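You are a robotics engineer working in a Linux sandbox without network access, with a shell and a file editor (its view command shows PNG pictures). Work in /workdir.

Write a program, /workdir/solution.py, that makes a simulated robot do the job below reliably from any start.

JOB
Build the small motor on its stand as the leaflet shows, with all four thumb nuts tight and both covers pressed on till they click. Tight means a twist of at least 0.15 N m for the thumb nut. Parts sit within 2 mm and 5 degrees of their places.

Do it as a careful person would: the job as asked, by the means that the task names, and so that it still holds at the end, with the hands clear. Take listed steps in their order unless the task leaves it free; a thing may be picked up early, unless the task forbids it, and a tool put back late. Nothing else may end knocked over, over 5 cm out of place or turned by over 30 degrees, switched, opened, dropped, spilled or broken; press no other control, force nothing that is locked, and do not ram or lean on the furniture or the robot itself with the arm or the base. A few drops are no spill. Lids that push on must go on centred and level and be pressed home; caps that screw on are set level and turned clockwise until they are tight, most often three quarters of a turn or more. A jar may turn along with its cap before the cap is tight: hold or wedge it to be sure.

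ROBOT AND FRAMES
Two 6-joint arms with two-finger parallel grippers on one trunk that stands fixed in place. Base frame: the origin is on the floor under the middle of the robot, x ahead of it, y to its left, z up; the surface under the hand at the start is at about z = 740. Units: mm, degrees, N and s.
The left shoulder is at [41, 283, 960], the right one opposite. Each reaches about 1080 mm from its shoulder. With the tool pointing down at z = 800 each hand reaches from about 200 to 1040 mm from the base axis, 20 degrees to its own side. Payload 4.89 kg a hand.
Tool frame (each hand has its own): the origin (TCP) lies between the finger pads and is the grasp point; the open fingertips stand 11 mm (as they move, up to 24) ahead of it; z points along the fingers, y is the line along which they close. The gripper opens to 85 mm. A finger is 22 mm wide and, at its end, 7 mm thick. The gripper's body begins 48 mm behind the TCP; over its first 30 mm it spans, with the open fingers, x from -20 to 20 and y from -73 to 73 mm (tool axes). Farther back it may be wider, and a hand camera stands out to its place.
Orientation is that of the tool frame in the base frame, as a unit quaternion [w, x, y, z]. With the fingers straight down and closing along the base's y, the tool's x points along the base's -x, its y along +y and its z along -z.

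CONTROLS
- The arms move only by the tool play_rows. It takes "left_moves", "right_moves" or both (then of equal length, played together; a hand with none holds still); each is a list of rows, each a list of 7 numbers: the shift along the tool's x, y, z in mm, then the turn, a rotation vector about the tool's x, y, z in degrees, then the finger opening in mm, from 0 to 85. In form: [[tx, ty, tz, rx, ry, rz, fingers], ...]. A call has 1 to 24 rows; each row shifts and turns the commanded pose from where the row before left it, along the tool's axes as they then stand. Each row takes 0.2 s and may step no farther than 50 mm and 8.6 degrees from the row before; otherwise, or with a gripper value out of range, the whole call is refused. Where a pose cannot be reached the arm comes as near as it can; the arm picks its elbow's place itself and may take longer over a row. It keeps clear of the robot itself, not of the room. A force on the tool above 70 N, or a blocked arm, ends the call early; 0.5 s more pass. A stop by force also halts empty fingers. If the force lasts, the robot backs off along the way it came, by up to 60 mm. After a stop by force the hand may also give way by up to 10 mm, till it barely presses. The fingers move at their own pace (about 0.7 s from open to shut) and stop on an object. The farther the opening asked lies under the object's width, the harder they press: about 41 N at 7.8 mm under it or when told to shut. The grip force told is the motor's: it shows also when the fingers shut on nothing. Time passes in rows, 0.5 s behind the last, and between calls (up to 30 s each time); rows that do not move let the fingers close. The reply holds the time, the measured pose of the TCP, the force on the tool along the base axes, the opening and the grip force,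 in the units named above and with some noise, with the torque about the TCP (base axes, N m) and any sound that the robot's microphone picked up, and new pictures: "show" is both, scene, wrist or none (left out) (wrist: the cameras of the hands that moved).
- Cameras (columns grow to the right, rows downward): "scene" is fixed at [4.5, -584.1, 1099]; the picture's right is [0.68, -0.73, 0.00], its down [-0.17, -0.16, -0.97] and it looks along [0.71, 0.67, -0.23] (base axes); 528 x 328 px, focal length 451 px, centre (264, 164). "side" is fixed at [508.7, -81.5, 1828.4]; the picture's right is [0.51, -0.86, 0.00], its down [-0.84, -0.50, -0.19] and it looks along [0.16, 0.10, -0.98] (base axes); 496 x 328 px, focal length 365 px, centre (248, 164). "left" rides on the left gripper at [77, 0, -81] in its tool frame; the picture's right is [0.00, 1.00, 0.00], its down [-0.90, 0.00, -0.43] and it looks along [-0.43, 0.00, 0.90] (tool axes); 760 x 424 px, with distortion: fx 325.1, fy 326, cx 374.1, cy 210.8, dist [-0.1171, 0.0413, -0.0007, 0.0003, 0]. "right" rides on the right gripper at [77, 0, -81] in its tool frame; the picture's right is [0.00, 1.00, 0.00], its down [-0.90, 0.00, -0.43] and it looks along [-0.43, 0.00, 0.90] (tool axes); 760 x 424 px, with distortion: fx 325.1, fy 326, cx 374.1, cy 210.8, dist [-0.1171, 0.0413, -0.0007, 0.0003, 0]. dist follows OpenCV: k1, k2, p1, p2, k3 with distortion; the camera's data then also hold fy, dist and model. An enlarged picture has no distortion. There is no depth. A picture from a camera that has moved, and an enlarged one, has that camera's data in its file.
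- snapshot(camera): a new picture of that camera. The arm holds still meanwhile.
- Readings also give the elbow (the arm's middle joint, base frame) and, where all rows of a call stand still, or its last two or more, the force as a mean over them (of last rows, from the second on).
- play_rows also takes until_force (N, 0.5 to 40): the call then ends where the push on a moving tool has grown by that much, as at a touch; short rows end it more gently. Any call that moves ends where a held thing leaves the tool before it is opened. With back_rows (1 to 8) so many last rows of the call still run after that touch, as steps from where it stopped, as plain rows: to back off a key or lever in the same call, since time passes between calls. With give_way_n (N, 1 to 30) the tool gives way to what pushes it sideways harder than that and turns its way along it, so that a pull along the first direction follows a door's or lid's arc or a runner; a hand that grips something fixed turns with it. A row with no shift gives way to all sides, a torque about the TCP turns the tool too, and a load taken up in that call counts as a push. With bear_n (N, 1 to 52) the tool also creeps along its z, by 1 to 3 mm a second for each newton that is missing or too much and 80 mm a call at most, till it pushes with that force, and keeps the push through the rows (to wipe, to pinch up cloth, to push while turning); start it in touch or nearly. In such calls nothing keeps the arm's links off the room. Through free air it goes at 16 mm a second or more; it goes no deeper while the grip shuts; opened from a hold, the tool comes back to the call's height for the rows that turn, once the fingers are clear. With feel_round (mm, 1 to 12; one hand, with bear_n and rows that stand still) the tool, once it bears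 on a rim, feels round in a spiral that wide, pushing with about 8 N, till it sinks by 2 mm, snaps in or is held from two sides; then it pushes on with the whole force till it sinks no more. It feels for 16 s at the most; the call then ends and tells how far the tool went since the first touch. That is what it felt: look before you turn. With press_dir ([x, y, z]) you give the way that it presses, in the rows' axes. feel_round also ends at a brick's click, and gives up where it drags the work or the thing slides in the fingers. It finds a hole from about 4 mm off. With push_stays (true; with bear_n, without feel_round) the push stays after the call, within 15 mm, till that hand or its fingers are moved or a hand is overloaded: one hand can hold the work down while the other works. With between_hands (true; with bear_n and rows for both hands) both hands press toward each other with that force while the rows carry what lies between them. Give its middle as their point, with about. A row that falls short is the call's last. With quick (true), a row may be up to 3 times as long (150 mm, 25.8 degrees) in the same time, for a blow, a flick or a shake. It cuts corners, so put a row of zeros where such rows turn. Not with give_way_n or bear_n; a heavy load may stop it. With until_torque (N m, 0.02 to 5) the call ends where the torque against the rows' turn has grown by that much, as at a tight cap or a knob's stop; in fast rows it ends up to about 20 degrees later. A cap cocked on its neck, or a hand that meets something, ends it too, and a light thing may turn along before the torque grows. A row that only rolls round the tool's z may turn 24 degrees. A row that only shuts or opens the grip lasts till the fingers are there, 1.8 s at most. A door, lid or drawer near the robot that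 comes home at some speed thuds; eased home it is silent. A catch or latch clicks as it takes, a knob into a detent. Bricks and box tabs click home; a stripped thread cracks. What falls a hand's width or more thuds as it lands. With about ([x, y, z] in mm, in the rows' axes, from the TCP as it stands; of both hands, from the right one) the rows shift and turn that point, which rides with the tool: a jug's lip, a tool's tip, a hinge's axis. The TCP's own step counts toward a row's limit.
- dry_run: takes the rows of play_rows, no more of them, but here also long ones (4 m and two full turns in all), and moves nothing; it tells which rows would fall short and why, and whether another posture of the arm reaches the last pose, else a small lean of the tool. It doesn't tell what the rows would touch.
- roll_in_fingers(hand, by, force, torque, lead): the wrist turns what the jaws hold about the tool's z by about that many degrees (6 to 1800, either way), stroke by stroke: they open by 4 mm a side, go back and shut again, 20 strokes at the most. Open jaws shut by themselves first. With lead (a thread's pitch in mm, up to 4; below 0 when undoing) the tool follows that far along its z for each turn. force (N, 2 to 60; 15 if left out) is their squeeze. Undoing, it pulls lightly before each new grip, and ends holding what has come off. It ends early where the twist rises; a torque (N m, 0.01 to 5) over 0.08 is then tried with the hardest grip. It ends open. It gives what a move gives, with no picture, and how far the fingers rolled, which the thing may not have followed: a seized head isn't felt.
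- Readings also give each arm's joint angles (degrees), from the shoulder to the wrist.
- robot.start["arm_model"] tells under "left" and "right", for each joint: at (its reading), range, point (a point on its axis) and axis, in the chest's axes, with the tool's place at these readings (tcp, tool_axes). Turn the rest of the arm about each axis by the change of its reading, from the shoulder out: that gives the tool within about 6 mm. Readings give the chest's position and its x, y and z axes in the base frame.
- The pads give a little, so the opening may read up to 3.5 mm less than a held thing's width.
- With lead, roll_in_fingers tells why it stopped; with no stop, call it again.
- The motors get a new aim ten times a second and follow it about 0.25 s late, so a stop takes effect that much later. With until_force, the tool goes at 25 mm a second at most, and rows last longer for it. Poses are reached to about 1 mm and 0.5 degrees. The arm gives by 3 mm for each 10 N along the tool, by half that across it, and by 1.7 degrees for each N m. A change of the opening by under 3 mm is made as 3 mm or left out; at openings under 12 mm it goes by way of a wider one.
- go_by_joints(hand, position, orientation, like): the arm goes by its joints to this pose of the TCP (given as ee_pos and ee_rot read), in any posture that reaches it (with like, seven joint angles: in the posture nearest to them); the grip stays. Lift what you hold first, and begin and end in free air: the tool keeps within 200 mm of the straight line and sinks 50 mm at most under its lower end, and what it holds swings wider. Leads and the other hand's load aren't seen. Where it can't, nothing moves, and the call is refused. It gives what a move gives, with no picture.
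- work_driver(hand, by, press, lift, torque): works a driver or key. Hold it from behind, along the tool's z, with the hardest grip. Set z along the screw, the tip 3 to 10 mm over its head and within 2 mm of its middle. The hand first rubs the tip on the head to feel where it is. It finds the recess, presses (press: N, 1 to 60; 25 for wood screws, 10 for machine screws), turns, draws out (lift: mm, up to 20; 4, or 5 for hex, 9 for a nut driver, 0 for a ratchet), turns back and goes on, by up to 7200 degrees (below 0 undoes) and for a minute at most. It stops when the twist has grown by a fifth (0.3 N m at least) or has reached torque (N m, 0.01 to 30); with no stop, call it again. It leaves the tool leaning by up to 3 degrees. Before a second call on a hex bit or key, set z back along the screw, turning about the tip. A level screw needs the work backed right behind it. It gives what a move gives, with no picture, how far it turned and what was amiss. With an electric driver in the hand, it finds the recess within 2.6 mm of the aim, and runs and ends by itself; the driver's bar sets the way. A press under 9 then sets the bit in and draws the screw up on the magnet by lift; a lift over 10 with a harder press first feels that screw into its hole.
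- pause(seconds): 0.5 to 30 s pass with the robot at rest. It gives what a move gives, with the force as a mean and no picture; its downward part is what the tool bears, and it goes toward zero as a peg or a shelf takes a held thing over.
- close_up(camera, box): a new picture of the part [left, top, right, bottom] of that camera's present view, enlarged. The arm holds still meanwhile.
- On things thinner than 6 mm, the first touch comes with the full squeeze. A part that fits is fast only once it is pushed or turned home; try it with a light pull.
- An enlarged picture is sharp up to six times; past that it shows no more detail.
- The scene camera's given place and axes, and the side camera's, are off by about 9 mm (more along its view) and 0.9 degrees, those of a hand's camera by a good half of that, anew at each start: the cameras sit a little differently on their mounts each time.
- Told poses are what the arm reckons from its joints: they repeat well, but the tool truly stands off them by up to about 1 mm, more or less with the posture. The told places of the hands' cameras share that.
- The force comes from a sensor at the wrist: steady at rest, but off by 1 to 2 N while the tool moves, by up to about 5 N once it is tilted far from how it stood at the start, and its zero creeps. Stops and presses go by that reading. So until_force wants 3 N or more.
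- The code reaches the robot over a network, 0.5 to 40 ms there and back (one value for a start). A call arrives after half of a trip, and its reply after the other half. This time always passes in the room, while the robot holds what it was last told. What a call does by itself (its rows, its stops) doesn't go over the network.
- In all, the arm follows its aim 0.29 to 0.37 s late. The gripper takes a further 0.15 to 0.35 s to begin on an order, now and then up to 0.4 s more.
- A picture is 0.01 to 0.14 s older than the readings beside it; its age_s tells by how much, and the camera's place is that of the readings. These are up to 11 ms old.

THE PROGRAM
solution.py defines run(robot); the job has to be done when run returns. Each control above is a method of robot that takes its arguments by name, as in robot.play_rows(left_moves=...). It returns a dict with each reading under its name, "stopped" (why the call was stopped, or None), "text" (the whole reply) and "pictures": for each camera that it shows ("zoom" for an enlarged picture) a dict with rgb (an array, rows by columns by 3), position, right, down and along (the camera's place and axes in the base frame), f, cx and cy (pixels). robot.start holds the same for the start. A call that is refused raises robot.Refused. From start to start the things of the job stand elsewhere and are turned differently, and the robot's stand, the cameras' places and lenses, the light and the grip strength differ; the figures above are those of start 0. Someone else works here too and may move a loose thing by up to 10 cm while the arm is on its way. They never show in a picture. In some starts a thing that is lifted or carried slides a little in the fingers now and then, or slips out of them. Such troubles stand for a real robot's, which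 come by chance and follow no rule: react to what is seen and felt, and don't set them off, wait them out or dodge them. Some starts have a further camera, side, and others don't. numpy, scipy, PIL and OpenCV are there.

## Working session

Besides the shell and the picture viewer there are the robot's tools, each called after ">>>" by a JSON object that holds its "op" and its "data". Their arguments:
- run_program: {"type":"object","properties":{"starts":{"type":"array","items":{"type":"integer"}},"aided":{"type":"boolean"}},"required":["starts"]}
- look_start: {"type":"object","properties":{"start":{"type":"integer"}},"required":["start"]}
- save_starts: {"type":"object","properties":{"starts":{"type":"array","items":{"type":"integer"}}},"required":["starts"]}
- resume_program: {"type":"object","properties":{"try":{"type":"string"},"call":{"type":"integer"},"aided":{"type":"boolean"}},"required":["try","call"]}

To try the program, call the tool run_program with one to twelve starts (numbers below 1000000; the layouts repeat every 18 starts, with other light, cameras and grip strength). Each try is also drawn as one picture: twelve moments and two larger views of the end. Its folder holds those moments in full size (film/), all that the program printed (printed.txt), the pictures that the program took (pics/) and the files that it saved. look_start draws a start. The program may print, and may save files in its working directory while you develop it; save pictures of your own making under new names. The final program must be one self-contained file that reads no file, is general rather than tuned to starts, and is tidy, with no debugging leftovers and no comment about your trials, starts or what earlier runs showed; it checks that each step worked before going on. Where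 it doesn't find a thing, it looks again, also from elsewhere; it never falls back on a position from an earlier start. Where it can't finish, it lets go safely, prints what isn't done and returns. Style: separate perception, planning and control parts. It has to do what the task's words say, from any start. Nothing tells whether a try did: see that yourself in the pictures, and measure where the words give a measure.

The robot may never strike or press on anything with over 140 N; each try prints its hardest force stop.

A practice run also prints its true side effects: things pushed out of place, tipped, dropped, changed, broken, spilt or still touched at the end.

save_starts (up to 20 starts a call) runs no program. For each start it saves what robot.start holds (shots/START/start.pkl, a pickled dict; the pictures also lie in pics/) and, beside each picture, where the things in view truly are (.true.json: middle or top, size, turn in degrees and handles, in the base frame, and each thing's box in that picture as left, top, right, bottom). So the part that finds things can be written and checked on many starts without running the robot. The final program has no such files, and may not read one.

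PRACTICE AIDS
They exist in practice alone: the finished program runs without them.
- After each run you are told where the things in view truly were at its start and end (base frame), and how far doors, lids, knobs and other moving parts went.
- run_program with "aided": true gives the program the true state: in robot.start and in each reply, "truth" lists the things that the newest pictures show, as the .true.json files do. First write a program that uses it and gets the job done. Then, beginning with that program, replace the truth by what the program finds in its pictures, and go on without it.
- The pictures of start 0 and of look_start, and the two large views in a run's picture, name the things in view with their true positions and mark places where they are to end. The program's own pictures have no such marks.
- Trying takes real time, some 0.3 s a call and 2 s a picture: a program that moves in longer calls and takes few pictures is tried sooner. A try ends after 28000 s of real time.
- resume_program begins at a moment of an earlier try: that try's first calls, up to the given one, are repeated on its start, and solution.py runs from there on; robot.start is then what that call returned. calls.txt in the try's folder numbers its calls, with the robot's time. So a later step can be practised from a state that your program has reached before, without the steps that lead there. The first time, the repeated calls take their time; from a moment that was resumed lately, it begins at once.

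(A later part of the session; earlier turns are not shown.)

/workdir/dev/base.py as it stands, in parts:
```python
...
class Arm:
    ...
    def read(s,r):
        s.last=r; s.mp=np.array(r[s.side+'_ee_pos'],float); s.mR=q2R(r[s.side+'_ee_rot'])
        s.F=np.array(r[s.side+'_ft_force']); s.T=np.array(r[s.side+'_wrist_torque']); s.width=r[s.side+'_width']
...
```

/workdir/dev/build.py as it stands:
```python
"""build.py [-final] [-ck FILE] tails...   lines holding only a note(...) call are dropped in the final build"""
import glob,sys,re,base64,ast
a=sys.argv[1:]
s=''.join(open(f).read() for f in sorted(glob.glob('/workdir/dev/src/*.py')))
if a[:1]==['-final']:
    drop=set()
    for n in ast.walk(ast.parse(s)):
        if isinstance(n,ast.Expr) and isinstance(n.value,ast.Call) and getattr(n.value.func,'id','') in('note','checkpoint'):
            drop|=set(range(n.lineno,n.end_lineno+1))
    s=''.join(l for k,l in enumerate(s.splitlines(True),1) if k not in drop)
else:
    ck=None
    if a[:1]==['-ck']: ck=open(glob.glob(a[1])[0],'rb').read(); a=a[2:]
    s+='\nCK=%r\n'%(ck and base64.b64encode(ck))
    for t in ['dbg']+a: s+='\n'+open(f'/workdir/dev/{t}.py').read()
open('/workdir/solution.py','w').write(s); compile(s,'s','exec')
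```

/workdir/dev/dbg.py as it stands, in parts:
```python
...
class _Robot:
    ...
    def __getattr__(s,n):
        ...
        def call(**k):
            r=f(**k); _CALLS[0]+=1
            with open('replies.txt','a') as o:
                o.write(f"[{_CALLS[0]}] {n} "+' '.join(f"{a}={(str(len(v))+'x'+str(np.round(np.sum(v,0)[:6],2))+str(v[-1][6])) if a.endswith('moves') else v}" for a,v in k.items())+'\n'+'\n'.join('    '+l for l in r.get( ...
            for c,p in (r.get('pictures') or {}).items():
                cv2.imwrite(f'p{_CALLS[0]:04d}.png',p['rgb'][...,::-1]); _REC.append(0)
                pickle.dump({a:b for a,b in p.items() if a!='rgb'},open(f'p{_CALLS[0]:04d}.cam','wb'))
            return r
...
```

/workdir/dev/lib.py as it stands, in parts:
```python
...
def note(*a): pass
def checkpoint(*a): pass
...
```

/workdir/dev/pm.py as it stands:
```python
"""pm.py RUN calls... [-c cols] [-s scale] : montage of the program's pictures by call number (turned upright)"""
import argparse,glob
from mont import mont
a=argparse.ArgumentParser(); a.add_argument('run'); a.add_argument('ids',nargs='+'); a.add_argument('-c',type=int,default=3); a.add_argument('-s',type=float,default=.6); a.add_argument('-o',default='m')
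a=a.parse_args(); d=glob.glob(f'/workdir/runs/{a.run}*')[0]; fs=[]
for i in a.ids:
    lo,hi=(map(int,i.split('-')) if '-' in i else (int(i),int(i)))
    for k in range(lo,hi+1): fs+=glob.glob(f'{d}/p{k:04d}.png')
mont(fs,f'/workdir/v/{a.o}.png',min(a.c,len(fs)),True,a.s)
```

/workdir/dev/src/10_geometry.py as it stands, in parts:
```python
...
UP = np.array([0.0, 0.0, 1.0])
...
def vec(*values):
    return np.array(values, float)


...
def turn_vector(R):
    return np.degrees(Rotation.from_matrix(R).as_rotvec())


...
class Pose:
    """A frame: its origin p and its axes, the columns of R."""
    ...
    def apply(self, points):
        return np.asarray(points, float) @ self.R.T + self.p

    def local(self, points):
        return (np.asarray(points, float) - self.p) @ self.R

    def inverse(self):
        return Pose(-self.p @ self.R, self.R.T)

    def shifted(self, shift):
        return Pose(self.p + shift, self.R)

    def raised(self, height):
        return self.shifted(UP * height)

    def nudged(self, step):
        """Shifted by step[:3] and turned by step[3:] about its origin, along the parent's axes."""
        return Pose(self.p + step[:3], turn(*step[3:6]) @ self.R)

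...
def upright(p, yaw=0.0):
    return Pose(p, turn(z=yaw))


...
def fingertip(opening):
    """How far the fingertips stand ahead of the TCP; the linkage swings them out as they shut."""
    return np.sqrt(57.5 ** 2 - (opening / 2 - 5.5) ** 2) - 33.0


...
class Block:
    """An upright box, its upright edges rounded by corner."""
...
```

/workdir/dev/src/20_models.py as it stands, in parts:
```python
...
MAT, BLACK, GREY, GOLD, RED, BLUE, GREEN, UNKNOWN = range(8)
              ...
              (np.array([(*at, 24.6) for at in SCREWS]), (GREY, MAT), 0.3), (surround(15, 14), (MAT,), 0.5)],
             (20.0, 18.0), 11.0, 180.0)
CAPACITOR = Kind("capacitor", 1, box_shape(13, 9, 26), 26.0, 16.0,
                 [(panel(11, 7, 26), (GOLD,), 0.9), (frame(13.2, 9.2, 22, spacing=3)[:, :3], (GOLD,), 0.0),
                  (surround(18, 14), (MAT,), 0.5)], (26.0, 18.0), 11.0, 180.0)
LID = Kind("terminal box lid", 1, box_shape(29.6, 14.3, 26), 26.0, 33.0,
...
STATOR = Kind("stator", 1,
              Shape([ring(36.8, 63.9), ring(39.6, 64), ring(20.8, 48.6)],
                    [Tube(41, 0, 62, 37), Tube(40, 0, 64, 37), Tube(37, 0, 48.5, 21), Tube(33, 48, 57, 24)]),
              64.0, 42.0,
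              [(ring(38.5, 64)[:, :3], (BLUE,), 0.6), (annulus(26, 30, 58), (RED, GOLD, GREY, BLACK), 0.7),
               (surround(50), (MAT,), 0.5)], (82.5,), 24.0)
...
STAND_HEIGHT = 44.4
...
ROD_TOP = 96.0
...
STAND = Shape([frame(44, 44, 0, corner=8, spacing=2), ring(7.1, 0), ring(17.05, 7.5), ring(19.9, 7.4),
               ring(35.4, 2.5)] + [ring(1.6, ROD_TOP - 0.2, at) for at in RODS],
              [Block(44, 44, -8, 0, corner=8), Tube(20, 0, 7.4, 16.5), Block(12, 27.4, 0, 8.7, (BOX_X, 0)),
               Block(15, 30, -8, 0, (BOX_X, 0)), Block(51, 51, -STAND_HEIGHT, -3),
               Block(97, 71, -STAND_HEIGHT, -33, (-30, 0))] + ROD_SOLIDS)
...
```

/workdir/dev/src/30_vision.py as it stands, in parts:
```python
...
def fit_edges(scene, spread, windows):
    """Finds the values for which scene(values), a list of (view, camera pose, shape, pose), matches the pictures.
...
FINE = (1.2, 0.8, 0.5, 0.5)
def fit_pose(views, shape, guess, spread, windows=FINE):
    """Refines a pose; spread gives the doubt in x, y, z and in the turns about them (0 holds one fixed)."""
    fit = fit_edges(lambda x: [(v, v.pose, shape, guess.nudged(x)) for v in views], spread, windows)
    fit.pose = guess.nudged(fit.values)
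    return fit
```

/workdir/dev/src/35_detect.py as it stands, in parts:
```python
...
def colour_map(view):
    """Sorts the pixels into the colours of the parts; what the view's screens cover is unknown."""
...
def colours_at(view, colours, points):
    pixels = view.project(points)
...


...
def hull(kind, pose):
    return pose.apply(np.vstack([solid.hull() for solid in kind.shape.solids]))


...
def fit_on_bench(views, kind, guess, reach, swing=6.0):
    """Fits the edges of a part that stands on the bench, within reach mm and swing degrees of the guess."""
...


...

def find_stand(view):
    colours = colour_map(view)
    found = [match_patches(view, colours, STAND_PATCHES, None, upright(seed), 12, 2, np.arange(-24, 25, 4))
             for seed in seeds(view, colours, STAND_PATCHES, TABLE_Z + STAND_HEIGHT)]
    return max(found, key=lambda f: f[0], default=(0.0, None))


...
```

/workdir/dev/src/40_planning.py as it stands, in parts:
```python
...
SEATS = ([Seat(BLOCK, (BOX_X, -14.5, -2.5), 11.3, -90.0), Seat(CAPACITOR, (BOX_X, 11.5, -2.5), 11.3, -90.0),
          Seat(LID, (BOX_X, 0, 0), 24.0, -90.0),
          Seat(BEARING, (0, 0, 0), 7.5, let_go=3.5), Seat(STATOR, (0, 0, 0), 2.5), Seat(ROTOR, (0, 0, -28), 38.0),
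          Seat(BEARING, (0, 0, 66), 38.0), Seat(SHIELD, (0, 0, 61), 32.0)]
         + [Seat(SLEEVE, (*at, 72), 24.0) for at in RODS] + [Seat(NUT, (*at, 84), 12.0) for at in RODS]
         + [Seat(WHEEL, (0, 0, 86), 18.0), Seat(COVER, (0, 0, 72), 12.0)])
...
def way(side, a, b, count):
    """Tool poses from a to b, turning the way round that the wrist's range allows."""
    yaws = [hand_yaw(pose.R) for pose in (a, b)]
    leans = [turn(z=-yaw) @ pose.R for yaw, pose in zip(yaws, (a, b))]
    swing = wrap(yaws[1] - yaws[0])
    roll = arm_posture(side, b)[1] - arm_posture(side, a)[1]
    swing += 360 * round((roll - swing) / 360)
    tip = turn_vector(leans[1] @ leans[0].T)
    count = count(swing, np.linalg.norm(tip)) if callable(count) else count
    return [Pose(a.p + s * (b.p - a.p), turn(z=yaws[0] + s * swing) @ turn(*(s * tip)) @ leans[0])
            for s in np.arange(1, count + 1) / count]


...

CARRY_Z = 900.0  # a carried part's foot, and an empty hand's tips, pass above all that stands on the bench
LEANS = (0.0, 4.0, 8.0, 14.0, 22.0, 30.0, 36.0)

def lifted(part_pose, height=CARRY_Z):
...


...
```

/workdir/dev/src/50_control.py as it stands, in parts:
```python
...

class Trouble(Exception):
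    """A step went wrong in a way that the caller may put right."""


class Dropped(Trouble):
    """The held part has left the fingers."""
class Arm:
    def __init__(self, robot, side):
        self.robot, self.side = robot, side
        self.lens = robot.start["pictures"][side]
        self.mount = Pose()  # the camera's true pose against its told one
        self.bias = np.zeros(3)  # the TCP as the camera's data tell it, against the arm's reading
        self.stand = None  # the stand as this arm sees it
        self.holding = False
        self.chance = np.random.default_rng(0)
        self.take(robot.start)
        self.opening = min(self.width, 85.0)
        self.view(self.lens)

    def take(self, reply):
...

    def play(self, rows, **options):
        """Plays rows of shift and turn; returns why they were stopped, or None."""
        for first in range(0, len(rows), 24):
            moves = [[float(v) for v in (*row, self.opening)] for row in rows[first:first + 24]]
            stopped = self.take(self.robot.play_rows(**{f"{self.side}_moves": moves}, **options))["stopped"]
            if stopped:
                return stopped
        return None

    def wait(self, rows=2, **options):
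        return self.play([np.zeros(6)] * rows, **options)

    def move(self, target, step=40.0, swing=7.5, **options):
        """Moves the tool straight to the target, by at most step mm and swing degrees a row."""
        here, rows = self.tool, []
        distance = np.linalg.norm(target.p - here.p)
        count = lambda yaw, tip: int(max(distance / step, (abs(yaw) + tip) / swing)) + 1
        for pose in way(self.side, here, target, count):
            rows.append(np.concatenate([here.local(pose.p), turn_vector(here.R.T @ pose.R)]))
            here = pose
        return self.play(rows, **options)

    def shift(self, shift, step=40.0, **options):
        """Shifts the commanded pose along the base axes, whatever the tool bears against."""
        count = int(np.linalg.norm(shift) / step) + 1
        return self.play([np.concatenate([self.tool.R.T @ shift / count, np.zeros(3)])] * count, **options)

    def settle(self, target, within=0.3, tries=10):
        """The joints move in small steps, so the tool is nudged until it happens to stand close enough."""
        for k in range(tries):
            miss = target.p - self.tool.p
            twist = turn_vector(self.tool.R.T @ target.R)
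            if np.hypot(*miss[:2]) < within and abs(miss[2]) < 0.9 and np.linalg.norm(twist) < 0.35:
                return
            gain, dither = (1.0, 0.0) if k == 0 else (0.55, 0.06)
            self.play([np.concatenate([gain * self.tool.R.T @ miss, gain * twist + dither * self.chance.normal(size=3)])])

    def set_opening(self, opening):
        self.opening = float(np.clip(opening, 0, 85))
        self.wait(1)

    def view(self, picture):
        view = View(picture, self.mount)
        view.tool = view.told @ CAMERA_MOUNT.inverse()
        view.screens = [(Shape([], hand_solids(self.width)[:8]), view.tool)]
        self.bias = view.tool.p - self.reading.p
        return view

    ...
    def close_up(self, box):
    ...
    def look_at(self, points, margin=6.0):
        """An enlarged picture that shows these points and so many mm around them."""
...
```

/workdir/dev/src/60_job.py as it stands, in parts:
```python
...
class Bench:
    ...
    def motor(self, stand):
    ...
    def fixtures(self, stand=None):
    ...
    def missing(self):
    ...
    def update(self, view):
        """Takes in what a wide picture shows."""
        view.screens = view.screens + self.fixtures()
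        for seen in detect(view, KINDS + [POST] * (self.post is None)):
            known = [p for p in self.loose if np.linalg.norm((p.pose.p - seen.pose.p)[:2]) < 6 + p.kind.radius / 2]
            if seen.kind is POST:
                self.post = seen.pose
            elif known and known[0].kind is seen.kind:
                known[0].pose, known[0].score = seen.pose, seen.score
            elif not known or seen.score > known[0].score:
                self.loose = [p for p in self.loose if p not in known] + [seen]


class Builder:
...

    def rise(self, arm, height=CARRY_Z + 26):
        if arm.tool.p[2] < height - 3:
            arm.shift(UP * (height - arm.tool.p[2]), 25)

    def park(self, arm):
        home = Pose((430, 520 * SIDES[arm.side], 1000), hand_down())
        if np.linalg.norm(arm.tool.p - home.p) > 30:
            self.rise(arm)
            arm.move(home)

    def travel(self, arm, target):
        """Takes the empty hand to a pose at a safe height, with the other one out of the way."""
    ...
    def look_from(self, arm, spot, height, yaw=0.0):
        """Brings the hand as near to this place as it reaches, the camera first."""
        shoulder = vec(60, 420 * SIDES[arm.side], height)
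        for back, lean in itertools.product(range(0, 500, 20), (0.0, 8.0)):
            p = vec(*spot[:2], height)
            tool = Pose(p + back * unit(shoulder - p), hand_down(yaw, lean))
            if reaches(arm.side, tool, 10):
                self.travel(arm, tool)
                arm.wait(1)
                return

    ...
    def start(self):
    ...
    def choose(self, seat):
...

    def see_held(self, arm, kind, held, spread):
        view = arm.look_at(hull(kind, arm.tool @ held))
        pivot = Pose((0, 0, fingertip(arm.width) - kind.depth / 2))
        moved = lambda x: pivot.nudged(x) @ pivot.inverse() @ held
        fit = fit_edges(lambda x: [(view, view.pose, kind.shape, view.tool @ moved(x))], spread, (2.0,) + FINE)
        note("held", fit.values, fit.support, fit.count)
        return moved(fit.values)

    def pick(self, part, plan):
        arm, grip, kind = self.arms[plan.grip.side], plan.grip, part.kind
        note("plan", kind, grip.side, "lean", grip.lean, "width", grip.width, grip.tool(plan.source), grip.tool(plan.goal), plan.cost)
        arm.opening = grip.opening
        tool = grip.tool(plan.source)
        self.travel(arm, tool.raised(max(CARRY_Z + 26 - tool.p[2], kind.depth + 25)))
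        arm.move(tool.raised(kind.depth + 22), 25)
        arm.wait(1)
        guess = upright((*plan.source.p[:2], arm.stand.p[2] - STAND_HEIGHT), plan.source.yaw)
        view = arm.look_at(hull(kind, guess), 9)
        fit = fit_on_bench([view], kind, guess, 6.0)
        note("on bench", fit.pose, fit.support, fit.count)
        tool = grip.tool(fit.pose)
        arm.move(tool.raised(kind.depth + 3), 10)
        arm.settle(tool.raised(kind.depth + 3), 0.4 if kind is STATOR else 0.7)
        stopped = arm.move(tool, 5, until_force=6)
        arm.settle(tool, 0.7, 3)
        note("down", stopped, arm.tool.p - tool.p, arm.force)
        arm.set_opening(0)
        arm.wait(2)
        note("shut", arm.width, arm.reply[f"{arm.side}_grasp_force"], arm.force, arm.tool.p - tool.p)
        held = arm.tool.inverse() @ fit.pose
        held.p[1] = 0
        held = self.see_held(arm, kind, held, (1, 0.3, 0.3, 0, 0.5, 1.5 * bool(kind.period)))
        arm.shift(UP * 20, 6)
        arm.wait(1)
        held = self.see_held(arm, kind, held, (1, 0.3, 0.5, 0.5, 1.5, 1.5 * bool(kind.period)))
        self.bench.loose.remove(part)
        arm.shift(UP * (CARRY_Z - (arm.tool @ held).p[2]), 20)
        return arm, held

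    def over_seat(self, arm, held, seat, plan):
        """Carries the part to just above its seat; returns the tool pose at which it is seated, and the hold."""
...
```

```bash
cd /workdir && python3 - <<'E'
p='dev/src/50_control.py'; s=open(p).read()
a=s.index('    def play(self'); b=s.index('    def view(self')
s=s[:a]+'''    def play(self, rows, **options):
        """Plays rows of shift and turn; returns why they were stopped, or None."""
        for first in range(0, len(rows), 24):
            moves = [[float(v) for v in (*row, self.opening)] for row in rows[first:first + 24]]
            stopped = self.take(self.robot.play_rows(**{f"{self.side}_moves": moves}, **options))["stopped"]
            if self.holding and (self.width < self.holding - 4 or "left the tool" in (stopped or "")):
                self.holding = 0.0
                raise Dropped("it slipped out of the fingers")
            if stopped:
                return stopped
        return None

    def wait(self, rows=2, **options):
        return self.play([STILL] * rows, **options)

    def move(self, *targets, step=45.0, rest=1, **options):
        """Moves the tool straight from target to target, by at most step mm a row, and lets it come to rest."""
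        here, rows = self.tool, []
        for target in targets:
            distance = np.linalg.norm(target.p - here.p)
            for pose in way(self.side, here, target, lambda swing: int(max(distance / step, swing / 8.4)) + 1):
                rows.append(np.concatenate([here.local(pose.p), turn_vector(here.R.T @ pose.R)]))
                here = pose
        return self.play(rows + [STILL] * rest, **options)

    def shift(self, shift, step=45.0, **options):
        """Shifts the commanded pose along the base axes, whatever the tool bears against."""
        count = int(np.linalg.norm(shift) / step) + 1
        return self.play([np.concatenate([self.tool.R.T @ shift / count, np.zeros(3)])] * count, **options)

    def settle(self, target, within=0.35, tries=6):
        """The joints move in small steps, so the tool is nudged until it happens to stand close enough."""
        for k in range(tries):
            miss = target.p - self.tool.p
            twist = turn_vector(self.tool.R.T @ target.R)
            if np.hypot(*miss[:2]) < within and abs(miss[2]) < 1.0 and np.linalg.norm(twist) < 0.4:
                return
            gain, dither = (1.0, 0.0) if k == 0 else (0.6, 0.06)
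            twist = gain * twist + dither * self.chance.normal(size=3)
            self.play([np.concatenate([gain * self.tool.R.T @ miss, twist])])

    def set_opening(self, opening):
        self.opening, self.holding = float(np.clip(opening, 0, 85)), 0.0
        self.wait(1)

'''+s[b:]
s=s.replace("self.holding = False","self.holding = 0.0  # the width of what the fingers hold")
s=s.replace("class Trouble(Exception)","STILL = np.zeros(6)\n\n\nclass Trouble(Exception)")
open(p,'w').write(s)
p='dev/src/40_planning.py'; s=open(p).read()
s=s.replace("count(swing, np.linalg.norm(tip))","count(np.hypot(abs(swing) + np.linalg.norm(tip) / 2, np.linalg.norm(tip)))")
open(p,'w').write(s)

p='dev/src/60_job.py'; s=open(p).read()
s=s.replace('''            self.rise(arm)
            arm.move(home)''','''            arm.move(*self.way_up(arm), home, rest=0)''')
s=s.replace('''        self.rise(arm)
        arm.move(target)
''','''        arm.move(*self.way_up(arm), target)
''')
s=s.replace('''    def rise(self, arm, height=CARRY_Z + 26):
        if arm.tool.p[2] < height - 3:
            arm.shift(UP * (height - arm.tool.p[2]), 25)
''','''    def way_up(self, arm):
        return [arm.tool.raised(HOVER_Z - arm.tool.p[2])] if arm.tool.p[2] < HOVER_Z - 3 else []
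''')
s=s.replace('''                self.travel(arm, tool)
                arm.wait(1)
''','''                self.travel(arm, tool)
''')
s=s.replace('''        view.screens = view.screens + self.fixtures()
        for seen''','''        view.screens = view.screens + self.fixtures()
        colours = colour_map(view)
        self.loose = [part for part in self.loose if not has_gone(view, colours, part)]
        for seen''')
a=s.index('    def see_held')
s=s[:a]+'''    def see_held(self, arm, kind, held, spread):
        view = arm.look_at(hull(kind, arm.tool @ held))
        pivot = Pose((0, 0, fingertip(arm.width) - kind.depth / 2))
        moved = lambda x: pivot.nudged(x) @ pivot.inverse() @ held
        fit = fit_edges(lambda x: [(view, view.pose, kind.shape, view.tool @ moved(x))], spread, (2.0,) + FINE)
        note("held", fit.values, fit.support, fit.count)
        return moved(fit.values)

    def look_round(self, arm, spot):
        self.look_from(arm, spot, 1030)
        self.bench.update(arm.close_up((140, 0, 620, 268)))
        note("parts", [(p.kind, p.pose.p[:2].round(), p.score) for p in self.bench.loose
                       if np.linalg.norm((p.pose.p - spot)[:2]) < 150], "missing", self.bench.missing())

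    def pick(self, part, plan):
        arm, grip, kind = self.arms[plan.grip.side], plan.grip, part.kind
        note("plan", kind, grip.side, "lean", grip.lean, "width", grip.width, grip.tool(plan.source), grip.tool(plan.goal), plan.cost)
        arm.opening = grip.opening
        tool = grip.tool(plan.source)
        self.travel(arm, tool.raised(max(HOVER_Z - tool.p[2], kind.depth + 25)))
        pose = upright((*plan.source.p[:2], arm.stand.p[2] - STAND_HEIGHT), plan.source.yaw)
        for margin in (30, 8) if kind is STATOR else (30,):
            view = arm.look_at(hull(kind, pose), margin)
            fit = fit_on_bench([view], kind, pose, 5.0)
            note("on bench", fit.pose, fit.support, fit.count)
            if fit.support < 0.45:
                self.look_round(arm, pose.p)
                raise Trouble("it isn't where it was")
            pose = fit.pose
            tool = grip.tool(pose)
            arm.move(tool.raised(kind.depth + 5), step=30, rest=kind is STATOR)
        if kind is STATOR:
            arm.settle(tool.raised(kind.depth + 5))
        stopped = arm.move(tool, step=5, rest=0, until_force=6)
        note("down", stopped, arm.tool.p - tool.p, arm.force)
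        arm.set_opening(0)
        note("shut", arm.width, arm.reply[f"{arm.side}_grasp_force"], arm.force, arm.tool.p - tool.p)
        if abs(arm.width - grip.width) > 4:
            arm.set_opening(grip.opening)
            self.look_round(arm, pose.p)
            raise Trouble("the fingers missed it")
        arm.holding = arm.width
        held = arm.tool.inverse() @ pose
        held.p[1] = 0
        self.bench.loose.remove(part)
        return arm, self.see_held(arm, kind, held, (1, 0.3, 0.3, 0, 0.5, 1.5 * bool(kind.period)))

    def over_seat(self, arm, held, seat, plan):
        """Carries the part to just above its seat; returns the pose at which it is seated, and the hold."""
        kind = seat.kind
        goal = seat.pose(arm.stand).nudged(vec(0, 0, 0, 0, 0, plan.goal.yaw - seat.pose(self.bench.stand).yaw))
        way_there = [lifted(arm.tool @ held), lifted(goal), goal.raised(seat.entry + 12)]
        arm.move(*[pose @ held.inverse() for pose in way_there], step=35)
        held = self.see_held(arm, kind, held, (1, 0.3, 0.5, 0.5, 1.5, 1.5 * bool(kind.period)))
        view = arm.look_at(arm.stand.apply(Block(48, 48, -5, ROD_TOP).hull()), 8)
        view.screens += [(kind.shape, view.tool @ held)] + self.bench.motor(arm.stand)[1:]
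        fit = fit_pose([view], STAND, arm.stand, (1, 1, 0.5, 0, 0, 0.3), (2.0,) + FINE)
        note("stand here", fit.values, fit.support, fit.count)
        return goal.shifted(fit.values[:3]), held

    def release(self, arm):
        arm.set_opening(arm.width + 8)
        note("open", arm.width, arm.force)
        arm.move(*self.way_up(arm), step=30)

    def put_in(self, arm, held, seat, goal):
        tool = goal @ held.inverse()
        arm.move(tool.raised(seat.entry + 2), step=6, rest=0)
        arm.settle(tool.raised(seat.entry + 2))
        note("above", arm.tool.p - tool.p, arm.force)
        stopped = arm.shift(-UP * (seat.entry + 2 + 12), 4, until_force=6)
        note("touch", stopped, arm.tool.p - tool.p, arm.force)
        return tool

    def fetch(self, seat):
        for attempt in range(4):
            try:
                plan, part = self.choose(seat)
                arm, held = self.pick(part, plan)
                return (arm, *self.over_seat(arm, held, seat, plan))
            except Dropped as trouble:
                note("TROUBLE", trouble)
                arm.opening = 85.0
                self.look_round(arm, arm.tool.p)
            except Trouble as trouble:
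                note("TROUBLE", trouble)

    def build(self):
        if self.bench.stand is None:
            self.start()
            checkpoint(self, "start")
        for seat in SEATS:
            if seat not in self.bench.fitted:
                arm, goal, held = self.fetch(seat)
                self.state = (arm, held, seat, goal)
                checkpoint(self, "over " + seat.kind.name)
                tool = self.put_in(arm, held, seat, goal)
                arm.wait(8, bear_n=15)
                note("pressed", arm.tool.p - tool.p, arm.force, arm.reply["text"].split("turn about")[-1])
                self.see_held(arm, seat.kind, held, (1, 0.3, 1, 0.5, 1.5, 1.5 * bool(seat.kind.period)))
                self.release(arm)
                arm.look_at(arm.stand.apply(Block(70, 48, -5, 60, (-20, 0)).hull()), 8)
                self.bench.fitted.append(seat)
                checkpoint(self, "done " + seat.kind.name)
                if len(self.bench.fitted) == 2:
                    return


def run(robot):
    Builder(robot).build()
'''
open(p,'w').write(s)
p='dev/src/40_planning.py'; s=open(p).read()
s=s.replace("CARRY_Z = 900.0  # a carried part's foot, and an empty hand's tips, pass above all that stands on the bench\n","CARRY_Z = 900.0  # a carried part's foot passes above all that stands on the bench\nHOVER_Z = 928.0  # and so do an empty hand's tips, with its TCP at this height\n")
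open(p,'w').write(s)
p='dev/src/35_detect.py'; s=open(p).read()
s=s.replace('''def find_stand(''','''def has_gone(view, colours, part):
    """Whether the view shows bare bench where the part stood."""
    found = colours_at(view, colours, part.pose.apply(part.kind.patches[0][0]))
    return np.mean(found == MAT) > 0.7


def find_stand(''')
open(p,'w').write(s)
p='dev/src/20_models.py'; s=open(p).read()
s=s.replace("(20.0, 18.0), 11.0, 180.0)","(20.0, 18.0), 8.0, 180.0)").replace("(26.0, 18.0), 11.0, 180.0)","(26.0, 18.0), 8.0, 180.0)")
open(p,'w').write(s)
E
python3 dev/build.py -ck 'runs/009*/ck_0062.pkl'
```

```text
(no output)
```

>>> {"op": "resume_program", "data": {"try": "009_start0", "call": 62}}

```text
start 0: the program ran to its end; ended at 141 s after 27 calls; force stops 0; side effects: none; picture: runs/010_start0/film.png
truly, at the start (base frame, mm): ball bearing middle [567.0, -41.0, 745.0], turned 26.0 degrees; finned stator middle [737.0, 394.0, 772.0], turned -17.0 degrees; motor rotor middle [570.0, 223.0, 806.0], turned -127.0 degrees; ball bearing middle [582.0, 116.0, 745.0], turned -163.0 degrees; rear end shield middle [839.0, -100.0, 751.0], turned -90.0 degrees; spacer sleeve middle [808.0, -314.0, 746.0], turned 121.0 degrees; spacer sleeve middle [862.0, 113.0, 746.0], turned -128.0 degrees; spacer sleeve middle [885.0, 56.0, 746.0], turned 59.0 degrees; spacer sleeve middle [533.0, 57.0, 746.0], turned 161.0 degrees; encoder wheel middle [682.0, -260.0, 747.0], turned -139.0 degrees; run capacitor middle [727.0, 309.0, 753.0], turned -89.0 degrees; terminal block middle [700.0, 269.0, 752.0], turned -19.0 degrees; thumb nut middle [644.0, -133.0, 745.0], turned 153.0 degrees; thumb nut middle [644.0, -86.0, 745.0], turned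 78.0 degrees; thumb nut middle [630.0, -176.0, 745.0], turned -109.0 degrees; thumb nut middle [731.0, -155.0, 745.0], turned -176.0 degrees
truly, at the end (base frame, mm): ball bearing middle [567.0, -41.0, 745.0], turned 26.0 degrees; finned stator middle [737.0, 394.0, 772.0], turned -17.0 degrees; motor rotor middle [570.0, 223.0, 806.0], turned -127.0 degrees; ball bearing middle [582.0, 116.0, 745.0], turned -163.0 degrees; rear end shield middle [839.0, -100.0, 751.0], turned -90.0 degrees; spacer sleeve middle [808.0, -314.0, 746.0], turned 121.0 degrees; spacer sleeve middle [862.0, 113.0, 746.0], turned -128.0 degrees; spacer sleeve middle [885.0, 56.0, 746.0], turned 59.0 degrees; spacer sleeve middle [533.0, 57.0, 746.0], turned 161.0 degrees; encoder wheel middle [682.0, -260.0, 747.0], turned -139.0 degrees; run capacitor middle [727.0, 309.0, 753.0], turned -89.0 degrees; terminal block middle [664.0, 272.0, 749.0], turned 149.0 degrees; thumb nut middle [644.0, -133.0, 745.0], turned 153.0 degrees; thumb nut middle [644.0, -86.0, 745.0], turned 78.0 degrees; thumb nut middle [630.0, -176.0, 745.0], turned -109.0 degrees; thumb nut middle [731.0, -155.0, 745.0], turned -176.0 degrees
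Traceback (most recent call last):
  File "solution.py", line 1341, in run
    try: main(b)
         ~~~~^^^
  File "solution.py", line 1344, in main
    def main(b): b.build()
                 ~~~~~~~^^
  File "solution.py", line 1274, in build
    arm, goal, held = self.fetch(seat)
                      ~~~~~~~~~~^^^^^^
  File "solution.py", line 1258, in fetch
    plan, part = self.choose(seat)
                 ~~~~~~~~~~~^^^^^^
  File "solution.py", line 1179, in choose
    return min(plans, key=lambda found: found[0].cost)
ValueError: min() iterable argument is empty
```

```bash
cd /workdir; cat runs/010*/log.txt
```

```text
[62] plan terminal block left lean 0.00 width 20.00 <[700.54 269.38 781.12] r[ 0.    0.   70.63]> <[678.28  85.85 822.52] r[-0.    0.    0.05]> 12.90
[65] on bench <[700.06 269.04 739.5 ] r[  0.     0.   161.68]> 0.80 235
[67] down None [-0.31  0.01  0.31] [ 0.1 -0.2  0.6]
[68] shut 0.00 33.00 [ 0.2 -0.3  0.5] [-0.41  0.01  0.31]
[71] parts ((stator [738. 394.] 0.77) (capacitor [727. 310.] 0.87) (terminal box lid [638. 355.] 0.89) (rotor [570. 223.] 0.67) (terminal block [621. 279.] 0.95)) missing ()
[71] TROUBLE the fingers missed it
[71] plan terminal block left lean 0.00 width 20.00 <[620.66 279.46 781.12] r[ 0.   0.  81.8]> <[678.28  85.85 822.52] r[-0.    0.    0.05]> 13.42
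[73] on bench <[620.13 279.63 739.5 ] r[  0.     0.   173.27]> 0.79 234
[75] down None [-0.57 -0.13  0.42] [0.2 0.1 0.2]
[76] shut 20.00 40.00 [-0.1 -0.4 -0.2] [-0.37  0.17  0.52]
[77] held [ 0.36 -0.05  0.01  0.    0.45 -0.6 ] 0.63 230
[78] TROUBLE it slipped out of the fingers
[80] parts ((capacitor [728. 310.] 0.88) (terminal box lid [638. 356.] 0.83) (rotor [570. 223.] 0.77) (terminal block [617. 285.] 0.92)) missing ()
[80] plan terminal block left lean 0.00 width 20.00 <[616.78 285.44 781.12] r[ 0.   -0.   85.44]> <[678.28  85.85 822.52] r[0.   0.   0.05]> 13.59
[82] on bench <[616.21 285.12 739.5 ] r[ 0.    0.   -3.09]> 0.77 235
[84] down None [ 0.42 -0.46 -0.31] [ 0.4 -0.4  0.1]
[85] shut 20.00 41.40 [-0.3 -0.3  0.2] [ 0.42 -0.46 -0.21]
[86] held [-0.38  0.02  0.03  0.    0.34 -1.07] 0.72 207
[87] TROUBLE it slipped out of the fingers
[89] parts ((capacitor [727. 310.] 0.96) (terminal box lid [638. 355.] 0.82) (rotor [570. 223.] 0.76)) missing (terminal block)
[89] Traceback (most recent call last):
  File "solution.py", line 1341, in run
    try: main(b)
         ~~~~^^^
  File "solution.py", line 1344, in main
    def main(b): b.build()
                 ~~~~~~~^^
  File "solution.py", line 1274, in build
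    arm, goal, held = self.fetch(seat)
                      ~~~~~~~~~~^^^^^^
  File "solution.py", line 1258, in fetch
    plan, part = self.choose(seat)
                 ~~~~~~~~~~~^^^^^^
  File "solution.py", line 1179, in choose
    return min(plans, key=lambda found: found[0].cost)
ValueError: min() iterable argument is empty

[89] END real 277.41 cpu 10.94
```

```bash
cd /workdir && sed -n '/^\[78\]/,/^\[79\]/p;/^\[87\]/,/^\[88\]/p' runs/010*/replies.txt | grep -v right_; tail -30 runs/010*/calls.txt | tr '\n' ';'; python3 dev/pm.py 010 77-89
```

```text
[78] play_rows left_moves=20x[  89.24 -162.82  -65.29    0.33   -0.45   83.83]0.0
    t: 123.3
    left_ee_pos: [618.6, 279.6, 918.8]
    left_ee_rot: [0.001, -0.666, 0.746, -0.001]
    left_ft_force: [-0.4, 0.4, -0.8]
    left_wrist_torque: [-0.05, -0.06, -0.01]
    left_width: 0.0
    left_grasp_force: 33.1
    left joints allow a turn about the tool's z of: [260.0, -90.0]
    stopped in row 5 (left hand): the held thing left the tool; the commanded pose is now the measured one
[79] play_rows left_moves=12x[  -0.01   -0.18 -110.57   -0.15    0.13   83.51]85.0
[87] play_rows left_moves=20x[  95.02 -162.92  -65.29    0.64    0.01   87.94]0.0
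    t: 138.4
    left_ee_pos: [614.5, 284.3, 934.4]
    left_ee_rot: [0.004, -0.689, 0.724, 0.0]
    left_ft_force: [0.3, -0.5, -0.1]
    left_wrist_torque: [0.08, 0.05, -0.01]
    left_width: 0.0
    left_grasp_force: 32.4
    left joints allow a turn about the tool's z of: [260.0, -80.0]
    stopped in row 5 (left hand): the held thing left the tool; the commanded pose is now the measured one
[88] play_rows left_moves=12x[ -0.3   -0.29 -95.28  -0.06   0.57  87.16]85.0
60 94.4 s play_rows;61 95.2 s play_rows;62 95.2 s close_up;63 99.7 s play_rows;64 102.3 s play_rows;65 102.4 s close_up;66 104.1 s play_rows;67 105.3 s play_rows;68 106.7 s play_rows;69 108.1 s play_rows;70 111.5 s play_rows;71 111.5 s close_up;72 117.7 s play_rows;73 117.7 s close_up;74 119.4 s play_rows;75 120.6 s play_rows;76 121.8 s play_rows;77 121.8 s close_up;78 123.3 s play_rows;79 126.3 s play_rows;80 126.3 s close_up;81 132.7 s play_rows;82 132.8 s close_up;83 134.5 s play_rows;84 135.7 s play_rows;85 136.9 s play_rows;86 136.9 s close_up;87 138.4 s play_rows;88 141.4 s play_rows;89 141.4 s close_up;
```

View /workdir/v/m.png

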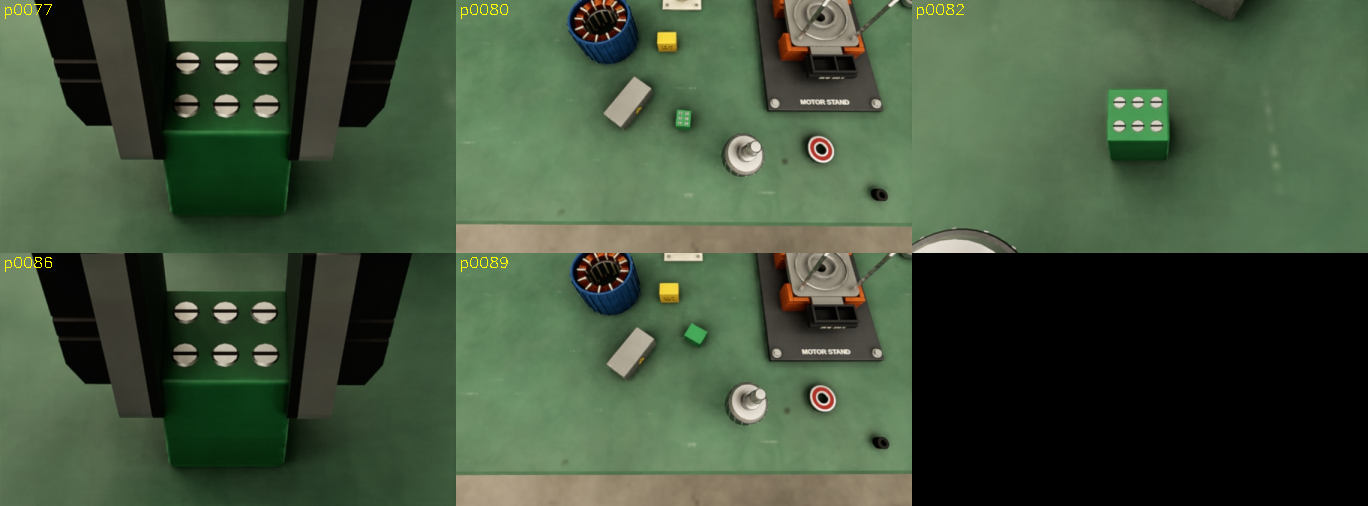

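```bash
cd /workdir && cat > dev/x1.py <<'E'
def main(b):
    arm=b.arms['left']; arm.take(b.robot.start); arm.opening=0.0; arm.holding=0
    _CALLS[0]=76
    arm.view(arm.lens) if 0 else None
    box=(275,214,486,332)
    arm.close_up(box)
    for dz,step in ((10,5),(10,5),(20,5),(20,10),(20,10),(30,10),(30,10),(30,10)):
        s=arm.shift(UP*dz,step+.1); note(dz,arm.tool.p,arm.width,arm.force,s); arm.close_up(box)
        if arm.width<5: break
E
python3 dev/build.py -ck 'runs/009*/ck_0062.pkl' x1
```

```text
(no output)
```

>>> {"op": "resume_program", "data": {"try": "010_start0", "call": 76}}

```text
start 0: the program ran to its end; ended at 131 s after 17 calls; force stops 0; side effects: wm terminals is still touched; picture: runs/011_start0/film.png
truly, at the start (base frame, mm): ball bearing middle [567.0, -41.0, 745.0], turned 26.0 degrees; finned stator middle [737.0, 394.0, 772.0], turned -17.0 degrees; motor rotor middle [570.0, 223.0, 806.0], turned -127.0 degrees; ball bearing middle [582.0, 116.0, 745.0], turned -163.0 degrees; rear end shield middle [839.0, -100.0, 751.0], turned -90.0 degrees; spacer sleeve middle [808.0, -314.0, 746.0], turned 121.0 degrees; spacer sleeve middle [862.0, 113.0, 746.0], turned -128.0 degrees; spacer sleeve middle [885.0, 56.0, 746.0], turned 59.0 degrees; spacer sleeve middle [533.0, 57.0, 746.0], turned 161.0 degrees; encoder wheel middle [682.0, -260.0, 747.0], turned -139.0 degrees; run capacitor middle [727.0, 309.0, 753.0], turned -89.0 degrees; terminal block middle [700.0, 269.0, 752.0], turned -19.0 degrees; thumb nut middle [644.0, -133.0, 745.0], turned 153.0 degrees; thumb nut middle [644.0, -86.0, 745.0], turned 78.0 degrees; thumb nut middle [630.0, -176.0, 745.0], turned -109.0 degrees; thumb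 nut middle [731.0, -155.0, 745.0], turned -176.0 degrees
truly, at the end (base frame, mm): ball bearing middle [567.0, -41.0, 745.0], turned 26.0 degrees; finned stator middle [737.0, 394.0, 772.0], turned -17.0 degrees; motor rotor middle [570.0, 223.0, 806.0], turned -127.0 degrees; ball bearing middle [582.0, 116.0, 745.0], turned -163.0 degrees; rear end shield middle [839.0, -100.0, 751.0], turned -90.0 degrees; spacer sleeve middle [808.0, -314.0, 746.0], turned 121.0 degrees; spacer sleeve middle [862.0, 113.0, 746.0], turned -128.0 degrees; spacer sleeve middle [533.0, 57.0, 746.0], turned 161.0 degrees; encoder wheel middle [682.0, -260.0, 747.0], turned -139.0 degrees; run capacitor middle [727.0, 309.0, 753.0], turned -89.0 degrees; terminal block middle [619.0, 279.0, 923.0], turned -6.0 degrees; thumb nut middle [644.0, -133.0, 745.0], turned 153.0 degrees; thumb nut middle [644.0, -86.0, 745.0], turned 78.0 degrees; thumb nut middle [630.0, -176.0, 745.0], turned -109.0 degrees; thumb nut middle [731.0, -155.0, 745.0], turned -176.0 degrees; encoder cover middle [558.0, -230.0, 758.0], turned 62.0 degrees
```

```bash
cd /workdir; cat runs/011*/log.txt; python3 dev/pm.py 011 77-100 -c 5 -s 0.4
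```

```text
[78] 10 [619.9  280.02 790.92] 20.00 [-0.5 -0.1 -0.2] None
[80] 10 [619.42 280.05 801.34] 20.00 [-1.2 -0.5 -0.4] None
[82] 20 [619.13 279.85 820.64] 20.00 [ 0.1  0.2 -0.7] None
[84] 20 [619.37 279.84 841.02] 20.00 [-0.4  0.4 -1.4] None
[86] 20 [619.2  279.95 861.74] 20.00 [0.4 0.4 0.2] None
[88] 30 [619.58 279.74 891.53] 20.00 [ 0.5  0.  -0.3] None
[90] 30 [618.81 279.55 921.24] 20.00 [-0.3 -0.2 -0.2] None
[92] 30 [619.5  279.93 951.22] 20.00 [ 0.3  0.  -0.5] None
[93] END real 73.79 cpu 0.64
```

View /workdir/v/m.png

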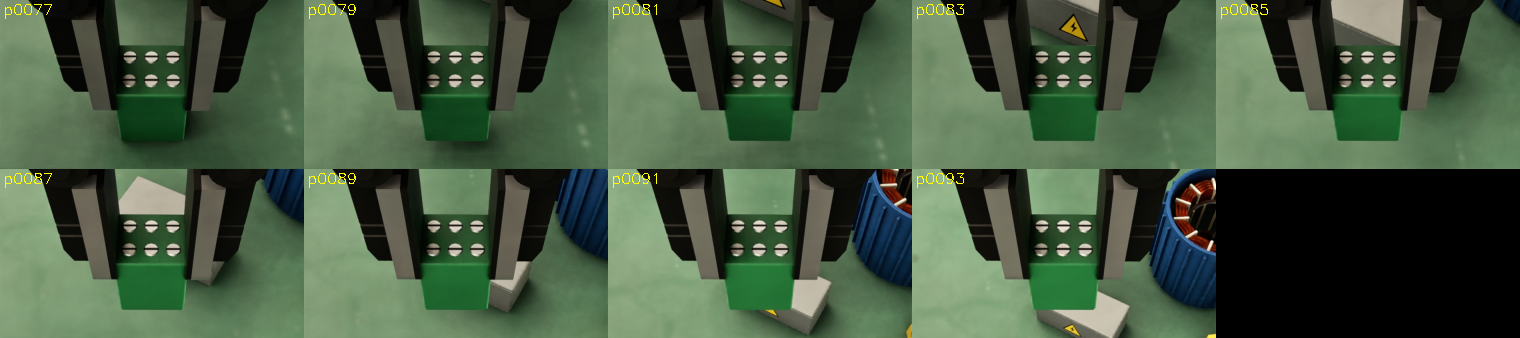

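```bash
cd /workdir && python3 - <<'E'
p='dev/dbg.py'; s=open(p).read()
s=s.replace("r=f(**k); _CALLS[0]+=1","t0=time.time(); r=f(**k); _CALLS[0]+=1").replace('f"[{_CALLS[0]}] {n} "','f"[{_CALLS[0]}] {n} real={time.time()-t0:.1f} "')
open(p,'w').write(s)
E
cat > dev/x1.py <<'E'
def main(b):
    arm=b.arms['left']; arm.take(b.robot.start); arm.opening=0.0; arm.holding=0
    _CALLS[0]=76
    box=(275,214,486,332)
    for dz,step in ((60,15),(-50,25),(60,20),(-60,30),(75,25),(-75,25),(105,35),(-100,50),(135,45)):
        s=arm.shift(UP*dz,step+.1); note(dz,step,arm.tool.p,arm.width,arm.force,s)
        if dz>0: arm.close_up(box)
        if arm.width<5: break
E
python3 dev/build.py -ck 'runs/009*/ck_0062.pkl' x1
```

```text
(no output)
```

>>> {"op": "resume_program", "data": {"try": "010_start0", "call": 76}}

```text
start 0: the program ran to its end; ended at 132 s after 14 calls; force stops 0; side effects: wm terminals is still touched; picture: runs/012_start0/film.png
truly, at the start (base frame, mm): ball bearing middle [567.0, -41.0, 745.0], turned 26.0 degrees; finned stator middle [737.0, 394.0, 772.0], turned -17.0 degrees; motor rotor middle [570.0, 223.0, 806.0], turned -127.0 degrees; ball bearing middle [582.0, 116.0, 745.0], turned -163.0 degrees; rear end shield middle [839.0, -100.0, 751.0], turned -90.0 degrees; spacer sleeve middle [808.0, -314.0, 746.0], turned 121.0 degrees; spacer sleeve middle [862.0, 113.0, 746.0], turned -128.0 degrees; spacer sleeve middle [885.0, 56.0, 746.0], turned 59.0 degrees; spacer sleeve middle [533.0, 57.0, 746.0], turned 161.0 degrees; encoder wheel middle [682.0, -260.0, 747.0], turned -139.0 degrees; run capacitor middle [727.0, 309.0, 753.0], turned -89.0 degrees; terminal block middle [700.0, 269.0, 752.0],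 turned -19.0 degrees; thumb nut middle [644.0, -133.0, 745.0], turned 153.0 degrees; thumb nut middle [644.0, -86.0, 745.0], turned 78.0 degrees; thumb nut middle [630.0, -176.0, 745.0], turned -109.0 degrees; thumb nut middle [731.0, -155.0, 745.0], turned -176.0 degrees
truly, at the end (base frame, mm): ball bearing middle [567.0, -41.0, 745.0], turned 26.0 degrees; finned stator middle [737.0, 394.0, 772.0], turned -17.0 degrees; motor rotor middle [570.0, 223.0, 806.0], turned -127.0 degrees; ball bearing middle [582.0, 116.0, 745.0], turned -163.0 degrees; rear end shield middle [839.0, -100.0, 751.0], turned -90.0 degrees; spacer sleeve middle [808.0, -314.0, 746.0], turned 121.0 degrees; spacer sleeve middle [862.0, 113.0, 746.0], turned -128.0 degrees; spacer sleeve middle [533.0, 57.0, 746.0], turned 161.0 degrees; encoder wheel middle [682.0, -260.0, 747.0], turned -139.0 degrees; run capacitor middle [727.0, 309.0, 753.0], turned -89.0 degrees; terminal block middle [619.0, 279.0, 903.0], turned -6.0 degrees; thumb nut middle [644.0, -133.0, 745.0], turned 153.0 degrees; thumb nut middle [644.0, -86.0, 745.0], turned 78.0 degrees; thumb nut middle [630.0, -176.0, 745.0], turned -109.0 degrees; thumb nut middle [731.0, -155.0, 745.0], turned -176.0 degrees; encoder cover middle [558.0, -230.0, 758.0], turned 62.0 degrees
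```

```bash
cd /workdir; cat runs/012*/log.txt; grep real= runs/012*/replies.txt | cut -c1-70; python3 dev/pm.py 012 77-100 -c 5 -s 0.4
```

```text
[77] 60 15 [619.55 279.76 841.35] 20.00 [0.  0.1 0. ] None
[79] -50 25 [619.29 280.05 790.94] 20.00 [-0.4 -0.3 -0.2] None
[80] 60 20 [618.79 280.15 851.44] 20.00 [-0.2 -0.3  0. ] None
[82] -60 30 [619.38 279.93 790.52] 20.00 [-0.3 -0.2 -0.3] None
[83] 75 25 [619.48 279.93 866.32] 20.00 [-0.2  0.   0. ] None
[85] -75 25 [620.17 279.71 790.7 ] 20.00 [ 0.  -0.1 -0.3] None
[86] 105 35 [619.17 279.81 896.4 ] 20.00 [ 0.2  0.  -0.4] None
[88] -100 50 [620.02 280.13 796.51] 20.00 [-0.1  0.4  0.1] None
[89] 135 45 [619.72 279.93 931.41] 20.00 [-0.3  0.  -0.8] None
[90] END real 33.58 cpu 0.47
[77] play_rows real=2.9 left_moves=4x[  0.   0. -60.   0.   0.   0.]0.
[78] close_up real=1.6 camera=left box=[275, 214, 486, 332]
[79] play_rows real=2.4 left_moves=2x[ 0.  0. 50.  0.  0.  0.]0.0
[80] play_rows real=2.7 left_moves=3x[  0.   0. -60.   0.   0.   0.]0.
[81] close_up real=1.1 camera=left box=[275, 214, 486, 332]
[82] play_rows real=2.3 left_moves=2x[ 0.  0. 60.  0.  0.  0.]0.0
[83] play_rows real=2.9 left_moves=3x[  0.   0. -75.   0.   0.   0.]0.
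[84] close_up real=1.6 camera=left box=[275, 214, 486, 332]
[85] play_rows real=2.9 left_moves=3x[ 0.  0. 75.  0.  0.  0.]0.0
[86] play_rows real=3.0 left_moves=3x[   0.    0. -105.    0.    0.   
[87] close_up real=1.2 camera=left box=[275, 214, 486, 332]
[88] play_rows real=2.6 left_moves=2x[  0.   0. 100.   0.   0.   0.]0.
[89] play_rows real=2.8 left_moves=3x[   0.    0. -135.    0.    0.   
[90] close_up real=1.2 camera=left box=[275, 214, 486, 332]
```

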